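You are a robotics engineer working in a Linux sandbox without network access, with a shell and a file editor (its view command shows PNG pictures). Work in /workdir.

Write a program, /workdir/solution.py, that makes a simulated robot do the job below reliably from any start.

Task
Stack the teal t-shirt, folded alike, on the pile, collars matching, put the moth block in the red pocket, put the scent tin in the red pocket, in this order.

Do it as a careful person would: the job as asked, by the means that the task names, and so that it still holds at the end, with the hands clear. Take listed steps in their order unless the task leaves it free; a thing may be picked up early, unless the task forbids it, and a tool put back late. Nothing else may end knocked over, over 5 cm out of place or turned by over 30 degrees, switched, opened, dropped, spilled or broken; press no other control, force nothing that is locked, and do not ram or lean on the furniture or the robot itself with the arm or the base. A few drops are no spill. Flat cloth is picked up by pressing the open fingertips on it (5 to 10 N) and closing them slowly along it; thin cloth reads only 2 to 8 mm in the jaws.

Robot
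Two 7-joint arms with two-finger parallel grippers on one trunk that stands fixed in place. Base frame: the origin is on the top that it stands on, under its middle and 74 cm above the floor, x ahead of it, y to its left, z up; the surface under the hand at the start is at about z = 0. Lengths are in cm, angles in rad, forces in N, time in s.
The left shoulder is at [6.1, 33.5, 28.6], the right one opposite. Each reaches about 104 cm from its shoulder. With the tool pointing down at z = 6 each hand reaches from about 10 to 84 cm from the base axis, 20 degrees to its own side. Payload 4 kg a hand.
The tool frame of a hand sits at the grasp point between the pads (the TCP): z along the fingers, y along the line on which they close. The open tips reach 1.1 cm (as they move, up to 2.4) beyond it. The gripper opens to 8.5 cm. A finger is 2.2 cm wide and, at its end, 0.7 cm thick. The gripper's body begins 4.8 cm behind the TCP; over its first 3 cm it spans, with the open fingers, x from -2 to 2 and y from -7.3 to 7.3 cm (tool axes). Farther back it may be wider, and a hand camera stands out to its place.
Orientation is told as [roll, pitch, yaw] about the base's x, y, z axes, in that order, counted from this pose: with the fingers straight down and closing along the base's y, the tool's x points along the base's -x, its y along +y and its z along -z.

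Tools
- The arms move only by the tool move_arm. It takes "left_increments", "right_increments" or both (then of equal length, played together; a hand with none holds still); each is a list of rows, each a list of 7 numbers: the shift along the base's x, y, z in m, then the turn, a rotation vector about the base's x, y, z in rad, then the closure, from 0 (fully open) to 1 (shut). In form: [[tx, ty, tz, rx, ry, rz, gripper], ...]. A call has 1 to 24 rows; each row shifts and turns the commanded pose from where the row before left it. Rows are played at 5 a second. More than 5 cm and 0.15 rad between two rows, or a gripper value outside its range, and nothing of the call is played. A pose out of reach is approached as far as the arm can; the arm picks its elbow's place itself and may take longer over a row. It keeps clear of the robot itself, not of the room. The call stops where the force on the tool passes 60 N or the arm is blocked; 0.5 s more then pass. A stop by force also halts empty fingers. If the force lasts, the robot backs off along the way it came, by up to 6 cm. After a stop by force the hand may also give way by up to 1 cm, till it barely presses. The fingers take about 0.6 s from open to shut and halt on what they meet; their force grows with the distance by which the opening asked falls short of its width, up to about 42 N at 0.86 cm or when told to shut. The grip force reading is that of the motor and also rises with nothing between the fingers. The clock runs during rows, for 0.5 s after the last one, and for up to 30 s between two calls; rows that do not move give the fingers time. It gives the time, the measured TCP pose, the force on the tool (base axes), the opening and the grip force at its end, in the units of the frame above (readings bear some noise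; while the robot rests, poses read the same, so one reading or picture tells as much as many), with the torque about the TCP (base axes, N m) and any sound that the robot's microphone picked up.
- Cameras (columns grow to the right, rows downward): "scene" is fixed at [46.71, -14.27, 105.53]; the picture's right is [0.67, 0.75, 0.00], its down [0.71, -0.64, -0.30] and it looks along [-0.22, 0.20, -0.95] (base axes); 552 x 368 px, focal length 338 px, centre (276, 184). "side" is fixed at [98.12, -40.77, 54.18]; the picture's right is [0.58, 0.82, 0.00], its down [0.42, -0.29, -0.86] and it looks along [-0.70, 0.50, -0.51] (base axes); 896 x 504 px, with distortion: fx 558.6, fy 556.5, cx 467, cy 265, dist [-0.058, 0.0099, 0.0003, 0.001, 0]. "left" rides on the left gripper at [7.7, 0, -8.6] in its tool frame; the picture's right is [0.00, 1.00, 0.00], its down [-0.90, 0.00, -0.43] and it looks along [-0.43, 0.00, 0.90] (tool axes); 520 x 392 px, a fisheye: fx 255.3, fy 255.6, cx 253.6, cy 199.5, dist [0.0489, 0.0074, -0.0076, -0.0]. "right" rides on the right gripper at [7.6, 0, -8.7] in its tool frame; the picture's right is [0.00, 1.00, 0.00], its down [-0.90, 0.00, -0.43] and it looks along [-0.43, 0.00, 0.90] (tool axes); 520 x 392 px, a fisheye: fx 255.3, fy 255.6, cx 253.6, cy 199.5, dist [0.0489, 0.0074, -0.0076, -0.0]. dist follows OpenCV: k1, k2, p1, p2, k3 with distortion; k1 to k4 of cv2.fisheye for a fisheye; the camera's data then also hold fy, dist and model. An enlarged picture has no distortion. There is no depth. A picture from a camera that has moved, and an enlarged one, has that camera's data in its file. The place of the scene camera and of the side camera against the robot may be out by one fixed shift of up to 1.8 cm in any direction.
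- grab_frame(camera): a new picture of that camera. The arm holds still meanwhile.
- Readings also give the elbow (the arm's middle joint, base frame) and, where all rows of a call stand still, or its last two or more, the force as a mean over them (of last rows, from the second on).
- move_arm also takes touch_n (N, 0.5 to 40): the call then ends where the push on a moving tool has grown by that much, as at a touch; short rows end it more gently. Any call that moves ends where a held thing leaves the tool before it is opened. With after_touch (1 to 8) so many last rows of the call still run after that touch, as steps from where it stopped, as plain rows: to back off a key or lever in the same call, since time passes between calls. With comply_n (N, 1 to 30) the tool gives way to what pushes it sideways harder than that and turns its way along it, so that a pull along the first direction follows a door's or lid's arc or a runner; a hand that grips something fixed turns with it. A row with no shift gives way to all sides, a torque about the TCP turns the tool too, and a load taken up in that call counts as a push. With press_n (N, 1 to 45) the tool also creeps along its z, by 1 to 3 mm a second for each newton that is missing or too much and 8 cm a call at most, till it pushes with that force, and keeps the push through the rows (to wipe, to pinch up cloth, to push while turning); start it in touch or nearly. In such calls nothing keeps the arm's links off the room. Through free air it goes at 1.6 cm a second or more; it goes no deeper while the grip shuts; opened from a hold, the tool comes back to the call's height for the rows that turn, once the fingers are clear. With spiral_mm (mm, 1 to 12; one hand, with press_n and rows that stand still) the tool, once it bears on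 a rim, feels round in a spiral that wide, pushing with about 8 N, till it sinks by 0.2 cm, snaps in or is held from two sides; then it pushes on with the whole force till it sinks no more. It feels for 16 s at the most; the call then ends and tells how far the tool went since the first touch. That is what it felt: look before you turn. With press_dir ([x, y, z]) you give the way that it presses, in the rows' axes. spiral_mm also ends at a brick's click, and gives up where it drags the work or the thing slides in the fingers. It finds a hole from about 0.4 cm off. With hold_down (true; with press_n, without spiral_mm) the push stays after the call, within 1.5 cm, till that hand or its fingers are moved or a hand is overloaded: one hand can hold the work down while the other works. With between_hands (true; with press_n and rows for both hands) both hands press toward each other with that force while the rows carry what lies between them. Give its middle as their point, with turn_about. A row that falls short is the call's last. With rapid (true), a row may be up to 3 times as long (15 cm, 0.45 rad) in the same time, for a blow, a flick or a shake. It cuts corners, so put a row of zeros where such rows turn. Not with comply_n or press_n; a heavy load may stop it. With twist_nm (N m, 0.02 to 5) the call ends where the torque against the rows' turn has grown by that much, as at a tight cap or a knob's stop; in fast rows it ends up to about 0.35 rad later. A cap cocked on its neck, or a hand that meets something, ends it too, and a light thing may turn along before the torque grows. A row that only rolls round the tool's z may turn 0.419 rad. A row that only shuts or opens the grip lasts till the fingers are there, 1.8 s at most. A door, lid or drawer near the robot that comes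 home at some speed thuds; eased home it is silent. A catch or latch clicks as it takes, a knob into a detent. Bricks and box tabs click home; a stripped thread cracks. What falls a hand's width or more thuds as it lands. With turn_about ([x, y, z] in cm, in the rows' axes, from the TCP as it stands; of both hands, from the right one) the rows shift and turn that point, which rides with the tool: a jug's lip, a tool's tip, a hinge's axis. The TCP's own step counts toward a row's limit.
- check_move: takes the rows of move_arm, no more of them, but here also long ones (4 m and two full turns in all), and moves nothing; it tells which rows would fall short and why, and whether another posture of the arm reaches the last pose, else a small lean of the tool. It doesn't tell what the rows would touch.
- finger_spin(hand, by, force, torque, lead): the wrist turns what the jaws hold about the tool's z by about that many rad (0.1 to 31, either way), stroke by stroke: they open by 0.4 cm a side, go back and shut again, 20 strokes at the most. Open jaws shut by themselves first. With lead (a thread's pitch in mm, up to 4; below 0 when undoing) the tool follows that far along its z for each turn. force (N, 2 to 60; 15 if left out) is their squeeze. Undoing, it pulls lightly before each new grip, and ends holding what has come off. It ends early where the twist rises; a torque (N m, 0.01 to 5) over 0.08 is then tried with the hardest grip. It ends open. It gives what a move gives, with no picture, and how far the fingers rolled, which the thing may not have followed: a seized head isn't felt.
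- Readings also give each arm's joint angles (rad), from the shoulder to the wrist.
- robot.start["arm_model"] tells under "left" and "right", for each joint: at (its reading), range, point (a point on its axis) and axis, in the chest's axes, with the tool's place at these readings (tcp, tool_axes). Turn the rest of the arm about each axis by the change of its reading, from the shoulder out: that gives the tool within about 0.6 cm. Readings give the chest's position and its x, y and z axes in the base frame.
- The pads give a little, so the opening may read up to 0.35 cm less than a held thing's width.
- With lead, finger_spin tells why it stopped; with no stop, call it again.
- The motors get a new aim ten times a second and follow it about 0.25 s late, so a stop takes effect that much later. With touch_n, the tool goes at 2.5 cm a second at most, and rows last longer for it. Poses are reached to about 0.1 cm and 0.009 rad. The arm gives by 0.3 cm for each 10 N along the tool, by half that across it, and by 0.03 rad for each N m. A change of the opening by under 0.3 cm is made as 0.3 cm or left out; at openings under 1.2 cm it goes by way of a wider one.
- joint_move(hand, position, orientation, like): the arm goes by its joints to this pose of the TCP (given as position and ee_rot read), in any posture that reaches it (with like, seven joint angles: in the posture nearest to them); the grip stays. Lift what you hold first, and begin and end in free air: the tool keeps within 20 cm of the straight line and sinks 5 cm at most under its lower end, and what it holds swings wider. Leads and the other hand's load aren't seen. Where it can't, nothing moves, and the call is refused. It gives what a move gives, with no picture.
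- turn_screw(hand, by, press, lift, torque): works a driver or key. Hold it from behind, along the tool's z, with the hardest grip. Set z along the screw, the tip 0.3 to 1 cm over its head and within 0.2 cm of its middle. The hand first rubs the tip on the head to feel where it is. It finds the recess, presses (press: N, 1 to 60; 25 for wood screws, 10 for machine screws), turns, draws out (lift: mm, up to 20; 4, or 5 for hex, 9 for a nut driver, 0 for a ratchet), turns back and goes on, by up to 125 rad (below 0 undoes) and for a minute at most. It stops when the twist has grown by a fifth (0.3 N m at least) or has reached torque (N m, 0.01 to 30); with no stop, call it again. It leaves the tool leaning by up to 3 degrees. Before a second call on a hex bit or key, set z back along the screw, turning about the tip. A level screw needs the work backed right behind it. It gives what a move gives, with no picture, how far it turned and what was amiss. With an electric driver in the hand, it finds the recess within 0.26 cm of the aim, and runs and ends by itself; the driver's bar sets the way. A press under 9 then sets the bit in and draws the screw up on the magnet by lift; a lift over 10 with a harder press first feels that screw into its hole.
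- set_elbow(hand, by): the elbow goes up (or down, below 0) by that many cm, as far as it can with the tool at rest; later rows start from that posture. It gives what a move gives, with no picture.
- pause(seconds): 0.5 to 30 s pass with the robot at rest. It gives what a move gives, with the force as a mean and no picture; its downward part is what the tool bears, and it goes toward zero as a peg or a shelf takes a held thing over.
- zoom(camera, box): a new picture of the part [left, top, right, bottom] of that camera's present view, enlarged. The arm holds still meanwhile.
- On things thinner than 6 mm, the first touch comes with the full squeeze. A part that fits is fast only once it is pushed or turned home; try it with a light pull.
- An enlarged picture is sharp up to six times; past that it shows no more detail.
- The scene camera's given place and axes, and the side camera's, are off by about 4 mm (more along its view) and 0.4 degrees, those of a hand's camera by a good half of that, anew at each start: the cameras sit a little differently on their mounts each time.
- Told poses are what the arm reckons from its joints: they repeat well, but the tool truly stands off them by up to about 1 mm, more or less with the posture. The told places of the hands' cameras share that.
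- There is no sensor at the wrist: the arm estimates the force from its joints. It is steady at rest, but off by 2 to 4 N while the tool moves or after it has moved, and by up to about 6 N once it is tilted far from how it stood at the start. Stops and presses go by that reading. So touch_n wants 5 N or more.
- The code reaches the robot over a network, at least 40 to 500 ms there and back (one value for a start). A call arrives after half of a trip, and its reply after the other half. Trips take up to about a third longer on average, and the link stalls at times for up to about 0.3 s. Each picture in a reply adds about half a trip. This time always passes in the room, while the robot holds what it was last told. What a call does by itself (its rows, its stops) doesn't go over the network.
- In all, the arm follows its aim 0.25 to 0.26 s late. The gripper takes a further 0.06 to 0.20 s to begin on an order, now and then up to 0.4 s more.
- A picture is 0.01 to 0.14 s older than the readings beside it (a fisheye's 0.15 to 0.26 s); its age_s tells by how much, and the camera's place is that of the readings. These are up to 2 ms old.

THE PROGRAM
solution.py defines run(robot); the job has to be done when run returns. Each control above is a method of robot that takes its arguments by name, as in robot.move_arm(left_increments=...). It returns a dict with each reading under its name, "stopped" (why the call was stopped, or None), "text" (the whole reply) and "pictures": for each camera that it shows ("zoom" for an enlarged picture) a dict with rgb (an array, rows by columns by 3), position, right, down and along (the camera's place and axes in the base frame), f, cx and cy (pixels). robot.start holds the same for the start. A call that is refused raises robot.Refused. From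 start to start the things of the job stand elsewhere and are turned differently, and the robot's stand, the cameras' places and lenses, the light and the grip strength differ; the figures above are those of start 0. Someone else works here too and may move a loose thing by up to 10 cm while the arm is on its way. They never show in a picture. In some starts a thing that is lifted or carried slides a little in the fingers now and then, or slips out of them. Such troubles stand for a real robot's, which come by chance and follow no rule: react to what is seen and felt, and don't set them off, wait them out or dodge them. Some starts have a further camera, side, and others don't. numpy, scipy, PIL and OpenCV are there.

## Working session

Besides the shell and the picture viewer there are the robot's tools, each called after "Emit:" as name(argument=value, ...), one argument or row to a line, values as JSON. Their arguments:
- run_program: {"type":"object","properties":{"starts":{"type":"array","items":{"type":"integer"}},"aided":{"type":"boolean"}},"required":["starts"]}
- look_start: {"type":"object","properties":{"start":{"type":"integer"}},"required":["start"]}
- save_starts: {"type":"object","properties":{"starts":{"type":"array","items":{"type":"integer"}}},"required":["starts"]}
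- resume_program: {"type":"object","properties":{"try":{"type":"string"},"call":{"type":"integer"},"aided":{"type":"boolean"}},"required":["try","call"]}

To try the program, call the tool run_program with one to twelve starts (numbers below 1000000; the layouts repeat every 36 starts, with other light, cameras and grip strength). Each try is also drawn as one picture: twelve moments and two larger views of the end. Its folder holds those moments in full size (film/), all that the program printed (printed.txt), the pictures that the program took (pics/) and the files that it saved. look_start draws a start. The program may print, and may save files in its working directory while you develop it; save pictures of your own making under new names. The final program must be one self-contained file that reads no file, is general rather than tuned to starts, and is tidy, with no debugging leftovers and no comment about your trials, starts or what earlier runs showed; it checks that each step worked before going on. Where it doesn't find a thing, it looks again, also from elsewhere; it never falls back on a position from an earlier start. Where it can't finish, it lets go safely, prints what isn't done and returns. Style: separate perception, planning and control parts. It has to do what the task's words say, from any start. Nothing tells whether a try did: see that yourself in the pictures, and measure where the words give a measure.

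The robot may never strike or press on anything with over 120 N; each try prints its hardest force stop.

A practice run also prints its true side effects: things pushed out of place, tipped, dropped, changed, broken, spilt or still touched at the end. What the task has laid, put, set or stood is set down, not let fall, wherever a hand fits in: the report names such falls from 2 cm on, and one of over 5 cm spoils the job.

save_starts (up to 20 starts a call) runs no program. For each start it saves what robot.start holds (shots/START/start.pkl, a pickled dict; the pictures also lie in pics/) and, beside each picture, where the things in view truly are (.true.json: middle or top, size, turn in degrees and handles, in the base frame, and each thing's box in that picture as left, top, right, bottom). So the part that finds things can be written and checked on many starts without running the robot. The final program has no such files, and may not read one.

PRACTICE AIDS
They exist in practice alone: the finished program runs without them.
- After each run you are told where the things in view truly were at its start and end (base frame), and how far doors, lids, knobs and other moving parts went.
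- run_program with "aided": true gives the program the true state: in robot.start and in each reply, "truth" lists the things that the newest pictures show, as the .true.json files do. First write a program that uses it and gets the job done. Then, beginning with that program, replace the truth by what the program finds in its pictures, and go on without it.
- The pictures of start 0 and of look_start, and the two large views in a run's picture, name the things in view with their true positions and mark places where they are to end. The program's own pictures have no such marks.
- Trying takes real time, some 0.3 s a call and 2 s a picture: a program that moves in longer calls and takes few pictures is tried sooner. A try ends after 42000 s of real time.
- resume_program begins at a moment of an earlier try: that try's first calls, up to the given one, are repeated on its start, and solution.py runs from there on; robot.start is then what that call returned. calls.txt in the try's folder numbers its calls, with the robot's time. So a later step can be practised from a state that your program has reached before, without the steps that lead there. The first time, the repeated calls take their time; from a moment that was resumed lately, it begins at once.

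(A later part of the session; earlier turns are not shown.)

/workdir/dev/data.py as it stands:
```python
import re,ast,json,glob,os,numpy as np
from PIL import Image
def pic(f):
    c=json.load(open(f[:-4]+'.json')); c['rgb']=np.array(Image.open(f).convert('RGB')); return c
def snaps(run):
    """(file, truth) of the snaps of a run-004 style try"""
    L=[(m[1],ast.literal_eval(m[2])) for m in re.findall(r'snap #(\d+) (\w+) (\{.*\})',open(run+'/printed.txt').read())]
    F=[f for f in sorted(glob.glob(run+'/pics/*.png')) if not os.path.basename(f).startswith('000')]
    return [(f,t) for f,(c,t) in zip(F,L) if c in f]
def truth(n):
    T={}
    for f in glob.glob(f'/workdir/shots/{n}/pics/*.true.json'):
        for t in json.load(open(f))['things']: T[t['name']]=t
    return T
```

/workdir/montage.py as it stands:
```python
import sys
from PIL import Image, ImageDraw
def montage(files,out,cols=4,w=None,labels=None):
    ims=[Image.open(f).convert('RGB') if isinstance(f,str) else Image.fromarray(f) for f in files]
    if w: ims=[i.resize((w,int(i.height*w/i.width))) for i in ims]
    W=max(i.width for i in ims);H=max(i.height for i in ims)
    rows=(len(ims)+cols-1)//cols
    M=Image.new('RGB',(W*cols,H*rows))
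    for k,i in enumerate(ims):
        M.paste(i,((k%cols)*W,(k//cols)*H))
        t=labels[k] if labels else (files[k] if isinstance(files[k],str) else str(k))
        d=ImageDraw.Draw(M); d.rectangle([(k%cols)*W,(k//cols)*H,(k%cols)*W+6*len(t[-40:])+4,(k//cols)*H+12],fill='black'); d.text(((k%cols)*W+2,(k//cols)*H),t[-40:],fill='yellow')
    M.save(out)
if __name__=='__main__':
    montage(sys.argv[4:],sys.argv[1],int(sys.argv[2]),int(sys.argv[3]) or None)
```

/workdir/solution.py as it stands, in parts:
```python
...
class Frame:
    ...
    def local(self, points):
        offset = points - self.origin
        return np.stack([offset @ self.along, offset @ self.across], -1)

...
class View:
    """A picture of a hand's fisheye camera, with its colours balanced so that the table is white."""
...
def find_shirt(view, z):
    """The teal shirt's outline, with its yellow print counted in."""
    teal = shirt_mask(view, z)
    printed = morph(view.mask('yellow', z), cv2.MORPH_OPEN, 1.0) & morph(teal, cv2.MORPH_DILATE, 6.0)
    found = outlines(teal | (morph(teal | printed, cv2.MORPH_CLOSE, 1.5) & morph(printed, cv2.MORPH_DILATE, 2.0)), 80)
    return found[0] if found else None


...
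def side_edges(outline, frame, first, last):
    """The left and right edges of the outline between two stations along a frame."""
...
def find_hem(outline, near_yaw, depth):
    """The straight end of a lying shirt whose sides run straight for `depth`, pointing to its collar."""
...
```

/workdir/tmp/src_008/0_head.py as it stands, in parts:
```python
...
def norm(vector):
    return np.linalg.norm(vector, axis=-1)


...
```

View /workdir/tmp/m2.png

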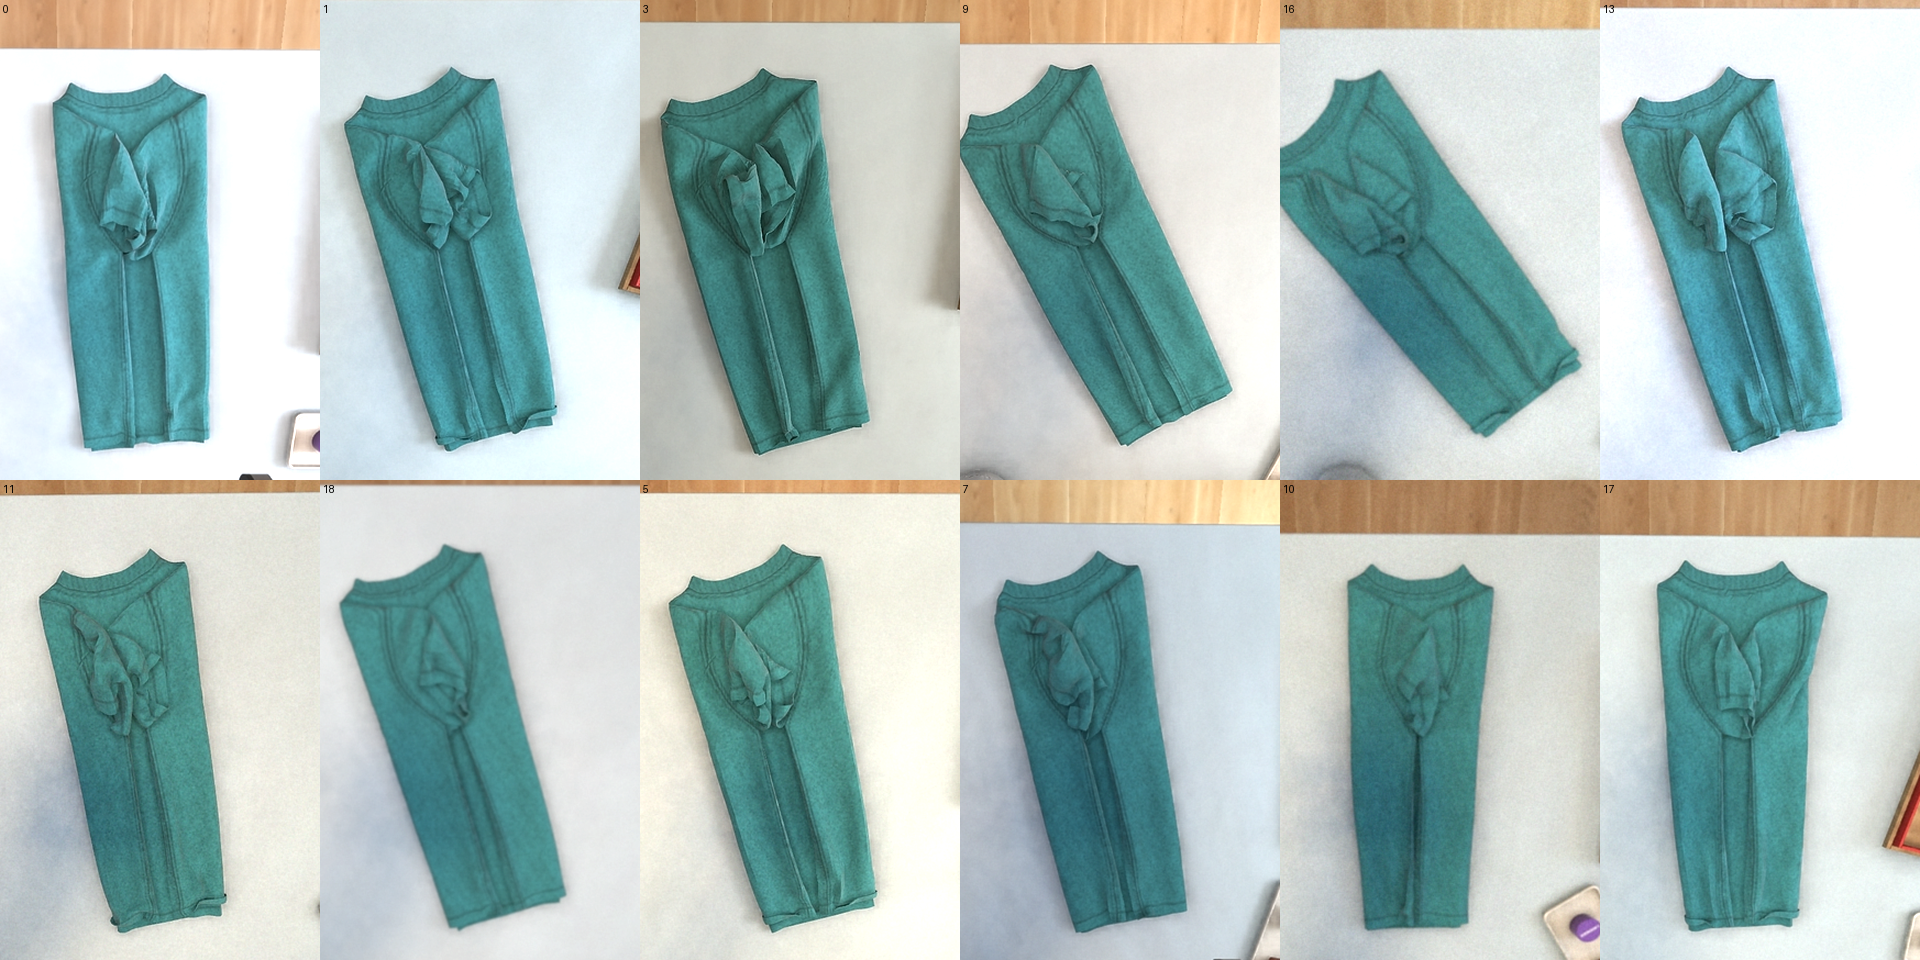

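View /workdir/tmp/m.png

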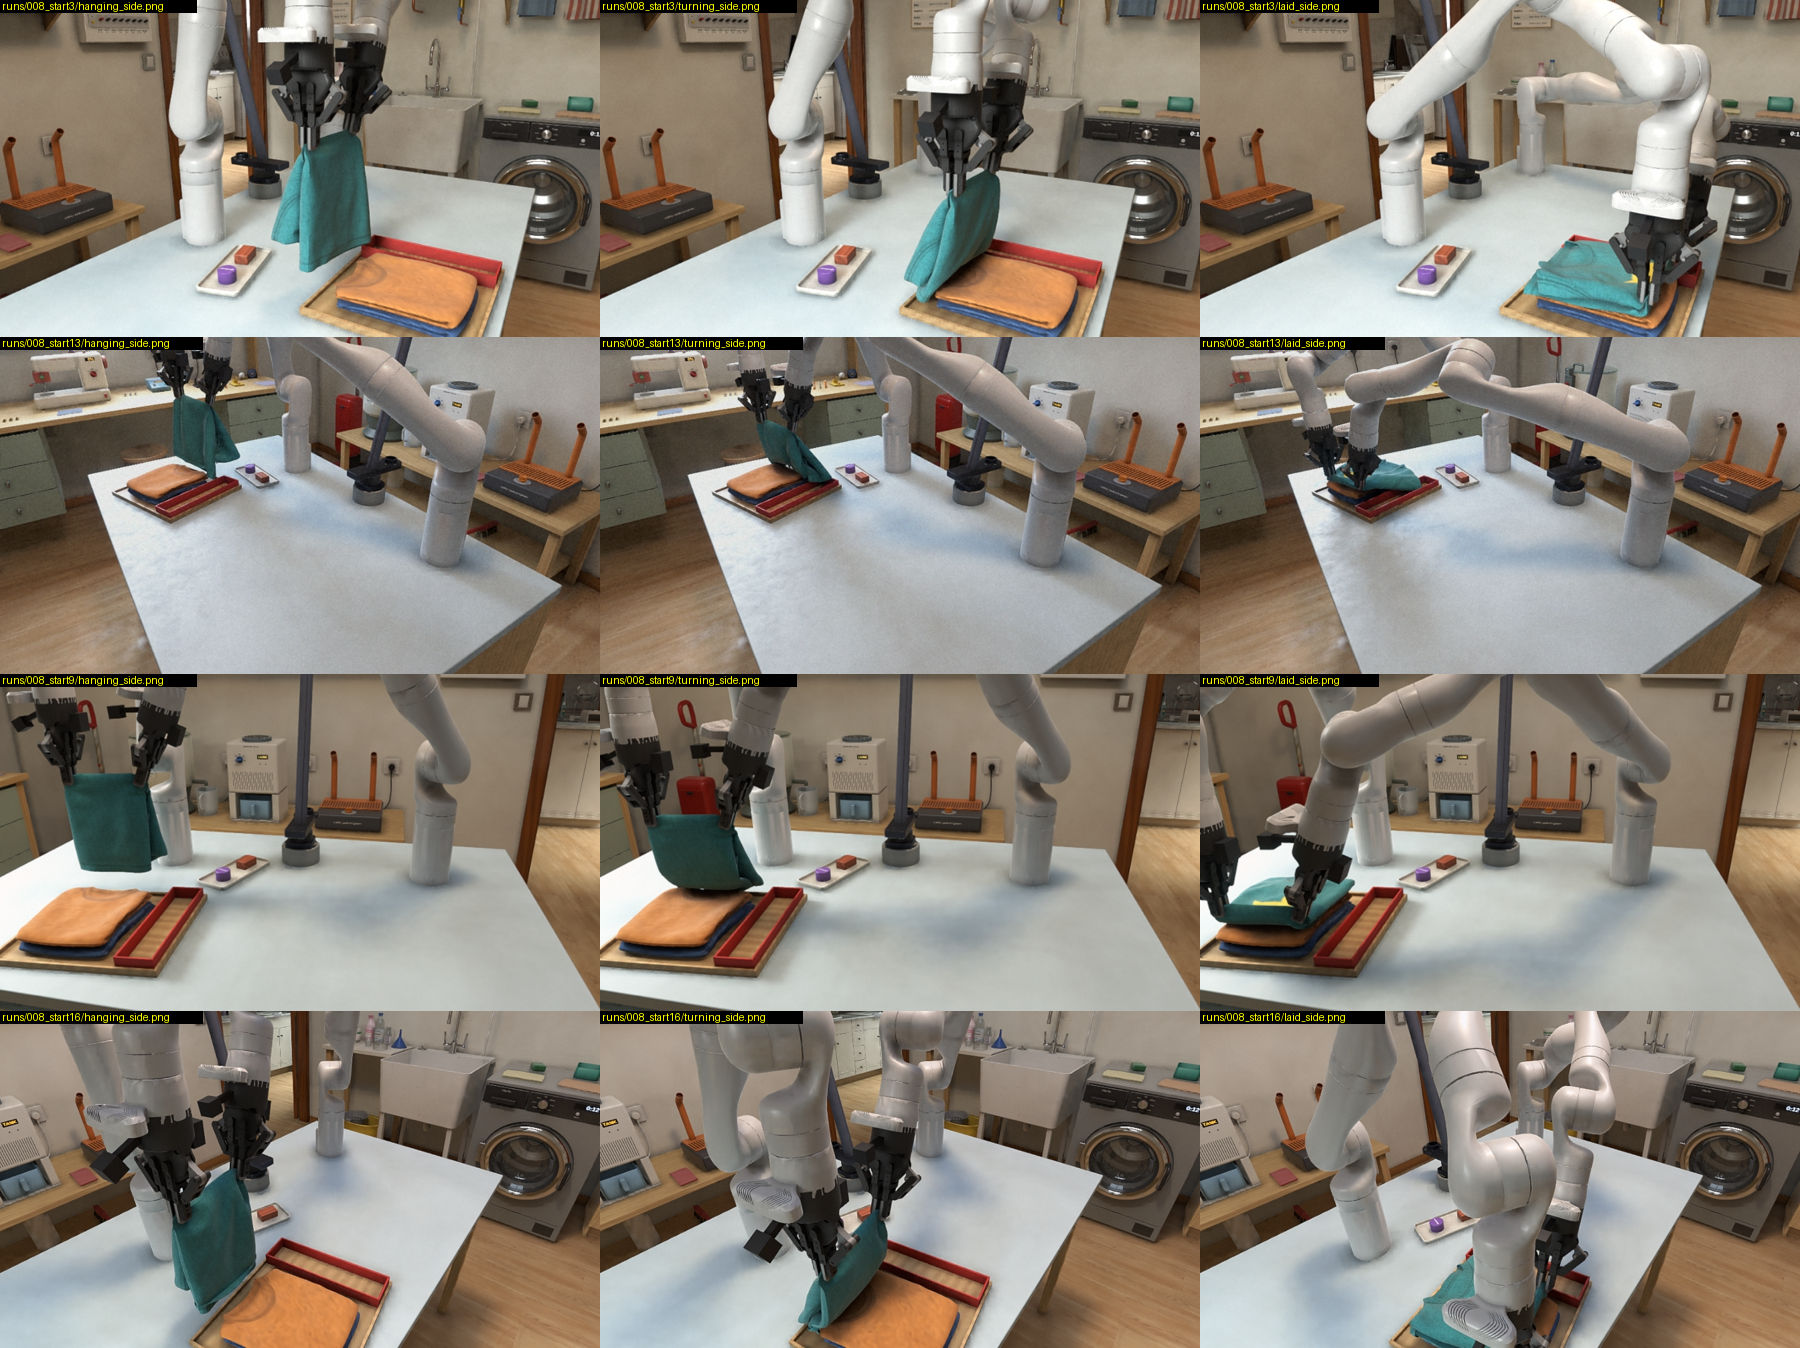

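```bash
cd /workdir; python3 - <<'EOF'
import sys,json,glob,ast,re; sys.path[:0]=['/workdir','/workdir/dev']
import data, numpy as np
T=data.truth(0); print(T['folded orange t-shirt']); print(T['teal t-shirt']); print(T['linen tray'])
for s in (0,1,9,16,3,13,7):
    o=data.truth(s).get('folded orange t-shirt')
    if not o: continue
    L=open(f'runs/008_start{s}/log.txt').read().split('\n'); seq=[]
    for l in L:
        if "'teal t-shirt': {" in l: t=ast.literal_eval(l[l.index("{'teal"):])['teal t-shirt']
        if l.startswith('PACKET Frame'):
            c=np.array(t['corners'])[:,:2]; seq.append(('table',re.findall(r'(?:length|width)=np.float64\((\d+\.\d)',l),np.linalg.norm(c-np.roll(c,1,0),axis=1).round(1).tolist()))
        if l.startswith('MISFITS patted'):
            y=np.radians(o['yaw']-90); R=np.array([[np.cos(y),np.sin(y)],[-np.sin(y),np.cos(y)]])
            seq.append(((np.array(t['corners']+[t['neck']])[:,:2]-o['centre'][:2])@R.T).round(1).tolist())
    print(s,*seq[-2:])
EOF
```

```text
{'name': 'folded orange t-shirt', 'centre': [52.2, -24.1, 3.7], 'size': [18.9, 22.9, 2.1], 'yaw': 92.0, 'tilt': 0, 'foot_top_z': [2.7, 4.8], 'box': [-53, 125, 8, 226]}
{'name': 'teal t-shirt', 'centre': [43.9, 45.5, 3.2], 'corners': [[31.2, 44.7, 0.8], [36.6, 37.5, 0.2], [55.5, 49.2, 0.4], [51.9, 53.5, 0.4]], 'top_z': 11.1, 'own_corners': [[45.9, 53.2, 0.1], [44.4, 46.1, 0.1], [32.9, 43.9, 0.1], [52.9, 48.4, 0.1]], 'lies_open': 0.2, 'neck': [39.1, 38.3, 0.5], 'box': [203, 32, 328, 186]}
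{'name': 'linen tray', 'centre': [52.1, -20.4, 1.6], 'size': [31.0, 28.0, 3.2], 'yaw': 91.0, 'tilt': 0, 'foot_top_z': [0.0, 3.2], 'box': [-52, 97, 53, 235]}
0 ('table', ['21.4', '18.1'], [19.9, 17.0, 20.0, 18.5]) [[-10.1, 9.7], [-8.9, -9.7], [10.6, -8.8], [9.3, 9.7], [-10.7, 1.1]]
1 ('table', ['21.6', '18.3'], [19.6, 17.2, 19.2, 17.2]) [[-9.5, -9.6], [9.7, -8.1], [9.2, 8.8], [-10.4, 9.6], [-11.5, 0.5]]
9 ('table', ['21.2', '17.8'], [20.6, 17.5, 19.9, 17.4]) [[-10.2, 9.6], [-9.3, -10.5], [9.7, -9.0], [10.6, 8.4], [-10.9, 0.9]]
16 ('table', ['20.5', '18.8'], [19.6, 18.8, 19.0, 17.7]) [[-9.7, 11.5], [-9.8, -9.8], [9.7, -8.3], [9.9, 9.1], [-10.9, 1.9]]
13 ('table', ['20.9', '18.4'], [19.7, 18.4, 19.2, 17.7]) [[-7.3, 17.4], [-9.2, -11.4], [10.1, -7.8], [8.0, 9.7], [-10.3, 0.3]]
7 ('table', ['42.3', '16.5'], [43.4, 16.0, 41.7, 14.3]) [[-10.6, 9.7], [-10.5, -7.4], [10.5, -7.6], [10.3, 8.7], [-11.4, 1.7]]
```

```bash
cd /workdir; python3 montage.py tmp/m.png 4 470 $(for s in 0 1 9 16; do echo runs/008_start$s/patted_low_zoom.png; done); ls runs/008_start11/*.png runs/008_start18/*.png;  python3 montage.py tmp/m1.png 4 380 runs/008_start11/shirt[6-9].png runs/008_start18/shirt[6-9].png runs/008_start18/shirt1?.png
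```

```text
runs/008_start11/film.png
runs/008_start11/hoisted6_side.png
runs/008_start11/hoisted7_side.png
runs/008_start11/hoisted8_side.png
runs/008_start11/shirt1.png
runs/008_start11/shirt2.png
runs/008_start11/shirt3.png
runs/008_start11/shirt4.png
runs/008_start11/shirt5.png
runs/008_start11/shirt6.png
runs/008_start11/shirt7.png
runs/008_start11/shirt8.png
runs/008_start11/strip_zoom.png
runs/008_start18/film.png
runs/008_start18/hoisted6_side.png
runs/008_start18/hoisted7_side.png
runs/008_start18/hoisted8_side.png
runs/008_start18/hoisted9_side.png
runs/008_start18/shirt1.png
runs/008_start18/shirt10.png
runs/008_start18/shirt2.png
runs/008_start18/shirt3.png
runs/008_start18/shirt4.png
runs/008_start18/shirt5.png
runs/008_start18/shirt6.png
runs/008_start18/shirt7.png
runs/008_start18/shirt8.png
runs/008_start18/shirt9.png
runs/008_start18/strip_zoom.png
```

View /workdir/tmp/m.png

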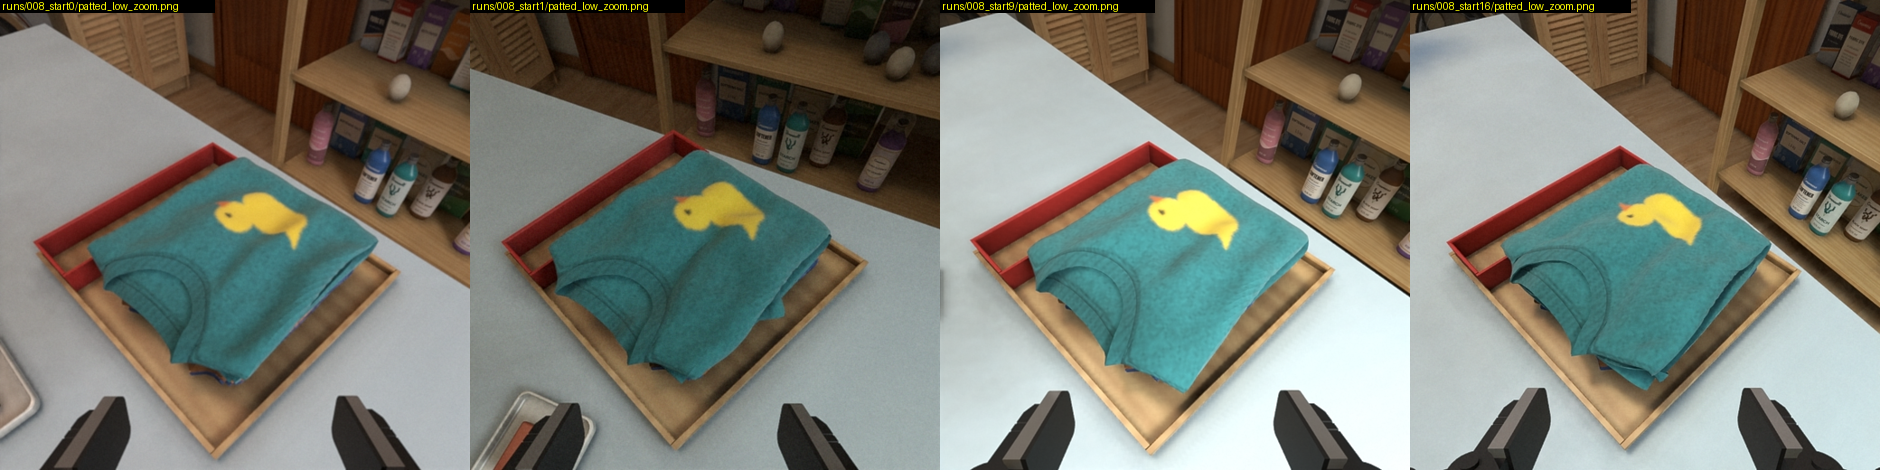

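View /workdir/tmp/m1.png

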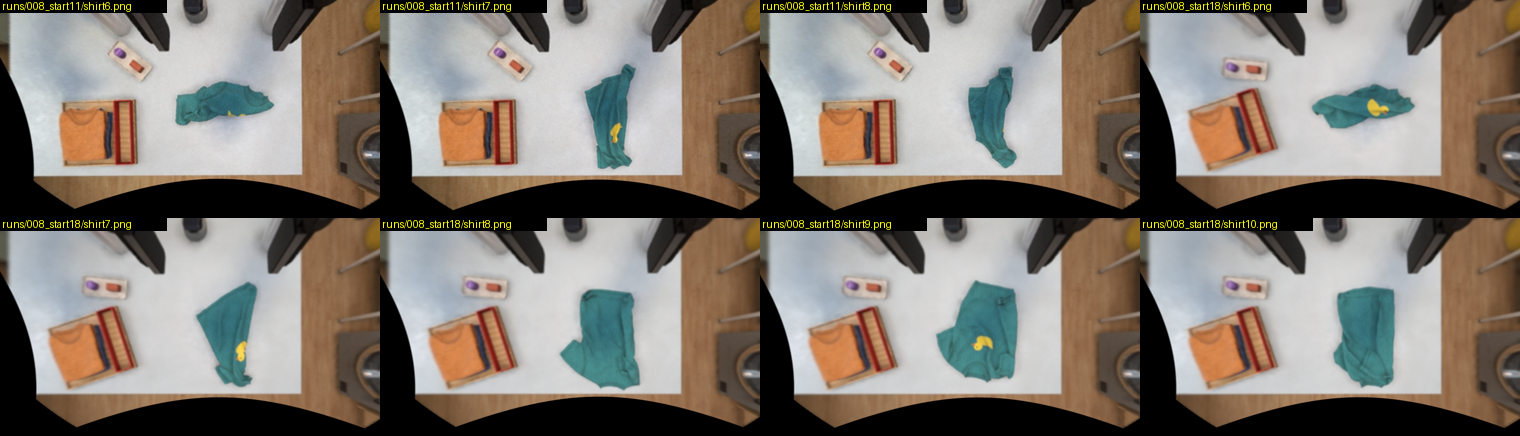

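```bash
cd /workdir; cat > dev/edges.py <<'EOF'
import sys,re,glob,numpy as np,cv2,os
sys.path[:0]=['/workdir/dev']; os.makedirs('/workdir/tmp/dry_start0',exist_ok=True); os.chdir('/workdir/tmp/dry_start0'); sys.path.insert(0,'/workdir')
import solution as S
class V:
    def __init__(s,f): s.m=cv2.imread(f)[...,::-1].astype(np.float32)/205
    def map(s,z): return s.m
    mask=S.View.mask; hidden=S.View.hidden
np.set_printoptions(linewidth=200,suppress=True,precision=1,floatmode='fixed')
if __name__=='__main__':
  for d in sorted(glob.glob(f'/workdir/runs/{sys.argv[1]}_start*'),key=lambda d:int(d.split('start')[-1])):
    try:
        yaw=float(re.search(r'SITE \[.*\] ([\d.]+)',open(d+'/log.txt').read())[1])
        o=[S.find_shirt(V(f'{d}/shirt{k}.png'),.3) for k in (3,4,5)]; f=S.find_hem(o[0],yaw,21)
        def e(o,c): E=S.side_edges(o,f,1,42); return np.interp([3,12,22,30,35,38.5],E[:,0],E[:,c])
        def tips(o):
            l=f.local(o); return np.array([l[m][l[m,0].argmax()] for m in (l[:,1]>0,l[:,1]<0)])
        print(f"{d.split('start')[-1]:>2} len {f.length:.1f} R1",e(o[1],2),'R2',e(o[2],2),'L2',e(o[2],1),'tips',tips(o[0])[:,1],tips(o[2])[:,1])
    except Exception as x: print(d,x)
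EOF
python3 dev/edges.py 008; python3 dev/edges.py 007
```

```text
 0 len 42.4 R1 [-8.6 -8.8 -8.8 -8.7 -8.8 -8.8] R2 [-8.4 -8.6 -8.8 -8.7 -8.8 -8.8] L2 [9.1 9.1 8.7 8.2 8.3 7.9] tips [ 5.7 -4.4] [ 5.7 -4.3]
 1 len 42.1 R1 [-8.8 -9.0 -8.8 -8.5 -8.7 -8.8] R2 [-8.5 -8.9 -8.6 -8.5 -8.6 -8.7] L2 [8.3 8.7 8.6 8.5 8.6 8.4] tips [ 5.2 -4.3] [ 5.2 -4.3]
 3 len 43.3 R1 [ -9.3  -9.8  -9.7  -9.9 -10.3 -10.6] R2 [ -9.1  -9.5  -9.4  -9.8 -10.2 -10.4] L2 [7.8 8.1 8.3 8.1 7.9 7.3] tips [ 5.1 -4.7] [ 5.1 -5.1]
 5 len 42.1 R1 [-7.2 -7.7 -7.9 -8.1 -8.5 -8.5] R2 [-7.2 -7.7 -7.9 -8.0 -8.3 -8.5] L2 [8.7 9.0 9.0 8.9 9.0 8.9] tips [ 5.3 -4.5] [ 5.3 -4.9]
 7 len 42.5 R1 [-8.5 -8.6 -8.4 -8.4 -8.6 -8.6] R2 [-8.5 -8.6 -8.4 -8.3 -8.6 -8.6] L2 [7.6 8.0 8.1 8.2 8.1 8.1] tips [ 6.0 -4.2] [ 6.0 -4.3]
 9 len 42.7 R1 [-9.1 -9.1 -8.8 -8.6 -8.7 -8.9] R2 [-9.1 -9.0 -8.8 -8.5 -8.6 -8.9] L2 [7.5 7.9 8.2 8.1 8.3 8.1] tips [ 5.0 -4.8] [ 5.1 -5.0]
10 len 42.5 R1 [-8.1 -8.2 -8.0 -8.1 -8.4 -8.4] R2 [-7.9 -7.8 -7.6 -7.9 -8.2 -8.2] L2 [6.3 7.0 7.8 7.5 7.7 7.6] tips [ 5.4 -4.8] [ 5.2 -4.8]
11 len 42.2 R1 [-8.1 -8.3 -8.3 -8.3 -8.3 -8.4] R2 [-7.8 -8.3 -8.3 -8.2 -8.3 -8.2] L2 [7.9 8.3 8.1 8.0 8.1 8.1] tips [ 5.3 -4.7] [ 4.9 -4.6]
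13 len 42.4 R1 [-8.9 -9.0 -8.9 -8.9 -9.0 -9.1] R2 [-8.4 -8.6 -8.6 -8.7 -8.8 -8.9] L2 [8.0 8.3 8.2 8.2 8.3 8.3] tips [ 5.4 -4.7] [ 5.5 -4.5]
16 len 42.1 R1 [-8.1 -8.5 -8.7 -8.8 -9.1 -9.1] R2 [-7.8 -8.4 -8.7 -8.8 -9.0 -9.0] L2 [8.7 8.7 8.7 8.4 8.5 8.0] tips [ 4.9 -4.7] [ 4.9 -5.1]
17 len 42.6 R1 [-7.8 -8.1 -8.1 -8.0 -9.1 -9.9] R2 [-7.6 -7.9 -8.1 -8.0 -9.3 -9.9] L2 [8.1 8.7 8.9 8.7 8.8 8.7] tips [ 5.7 -4.3] [ 5.7 -4.9]
18 len 42.4 R1 [-8.7 -8.8 -8.4 -8.4 -8.4 -8.4] R2 [-8.5 -8.6 -8.3 -8.2 -8.3 -8.3] L2 [7.8 7.9 7.9 7.8 7.9 7.9] tips [ 5.4 -4.7] [ 5.3 -4.9]
 0 len 41.8 R1 [-8.3 -8.5 -8.3 -8.4 -8.3 -8.1] R2 [ -9.7 -10.7 -11.5 -12.1 -11.9 -11.3] L2 [7.6 7.2 6.1 5.4 5.0 4.6] tips [ 5.4 -4.0] [ 3.6 -6.4]
 1 len 41.9 R1 [-7.8 -8.0 -8.0 -8.0 -8.4 -8.4] R2 [ -8.0  -9.0  -9.3 -10.3  -9.2  -9.1] L2 [8.3 7.8 6.6 6.1 5.9 5.7] tips [ 5.5 -4.3] [ 5.1 -5.1]
 3 len 42.7 R1 [-9.1 -8.9 -8.6 -8.5 -8.8 -9.1] R2 [ -9.0  -9.3  -9.9 -10.1 -10.1 -10.0] L2 [7.3 7.2 6.6 5.9 5.9 5.8] tips [ 5.3 -4.9] [ 4.5 -5.6]
 5 len 42.1 R1 [-7.8 -7.9 -8.0 -8.0 -8.2 -8.3] R2 [-8.8 -9.3 -9.2 -9.3 -9.0 -8.7] L2 [7.1 7.3 7.3 7.3 7.5 7.2] tips [ 0.3 -3.3] [ 5.6 -3.6]
 7 len 42.3 R1 [-8.8 -8.9 -8.7 -8.4 -9.2 -9.5] R2 [ -8.4  -9.4 -10.1 -10.9 -11.5 -11.5] L2 [8.1 7.6 6.3 5.7 5.7 5.6] tips [ 5.5 -4.5] [ 3.3 -6.8]
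 9 len 42.9 R1 [-8.2 -8.3 -8.0 -8.0 -8.2 -8.3] R2 [-9.1 -9.1 -8.9 -8.8 -8.9 -9.0] L2 [6.3 7.0 7.1 7.4 7.5 7.4] tips [ 5.1 -5.0] [ 5.4 -4.9]
10 len 42.4 R1 [-8.4 -8.6 -8.5 -8.3 -8.2 -8.4] R2 [-8.8 -8.8 -8.9 -8.5 -8.4 -8.2] L2 [7.6 8.0 7.9 7.7 7.8 7.8] tips [ 5.3 -4.7] [ 5.1 -5.1]
11 len 42.2 R1 [-7.0 -7.5 -7.7 -7.7 -7.9 -8.0] R2 [-7.6 -7.9 -8.3 -8.5 -8.5 -8.3] L2 [8.8 9.2 9.3 9.5 9.5 9.4] tips [ 5.5 -4.7] [ 5.6 -4.4]
12 len 42.1 R1 [-9.0 -9.0 -8.6 -8.4 -8.5 -8.4] R2 [ -9.1  -9.7 -10.2 -10.8 -11.2 -11.3] L2 [7.5 7.0 6.0 5.4 5.2 5.0] tips [ 5.2 -4.6] [ 2.1 -8.1]
15 len 42.4 R1 [-6.9 -7.9 -8.3 -8.4 -8.7 -8.8] R2 [-7.2 -8.0 -8.3 -8.4 -8.6 -8.8] L2 [8.6 9.3 9.6 9.8 9.9 9.9] tips [ 6.0 -3.9] [ 5.8 -4.4]
16 len 41.7 R1 [-7.6 -7.8 -7.8 -7.8 -8.2 -8.5] R2 [-7.5 -7.8 -7.9 -7.9 -8.2 -8.6] L2 [15.4 15.7 15.7 19.1 18.2 12.4] tips [ 5.1 -4.7] [ 4.9 -5.0]
18 len 41.8 R1 [-8.8 -8.8 -8.5 -8.5 -8.7 -8.7] R2 [-9.1 -9.2 -9.2 -9.3 -9.4 -9.3] L2 [8.0 7.7 7.3 6.9 7.0 7.0] tips [ 5.6 -4.5] [ 4.9 -4.9]
```

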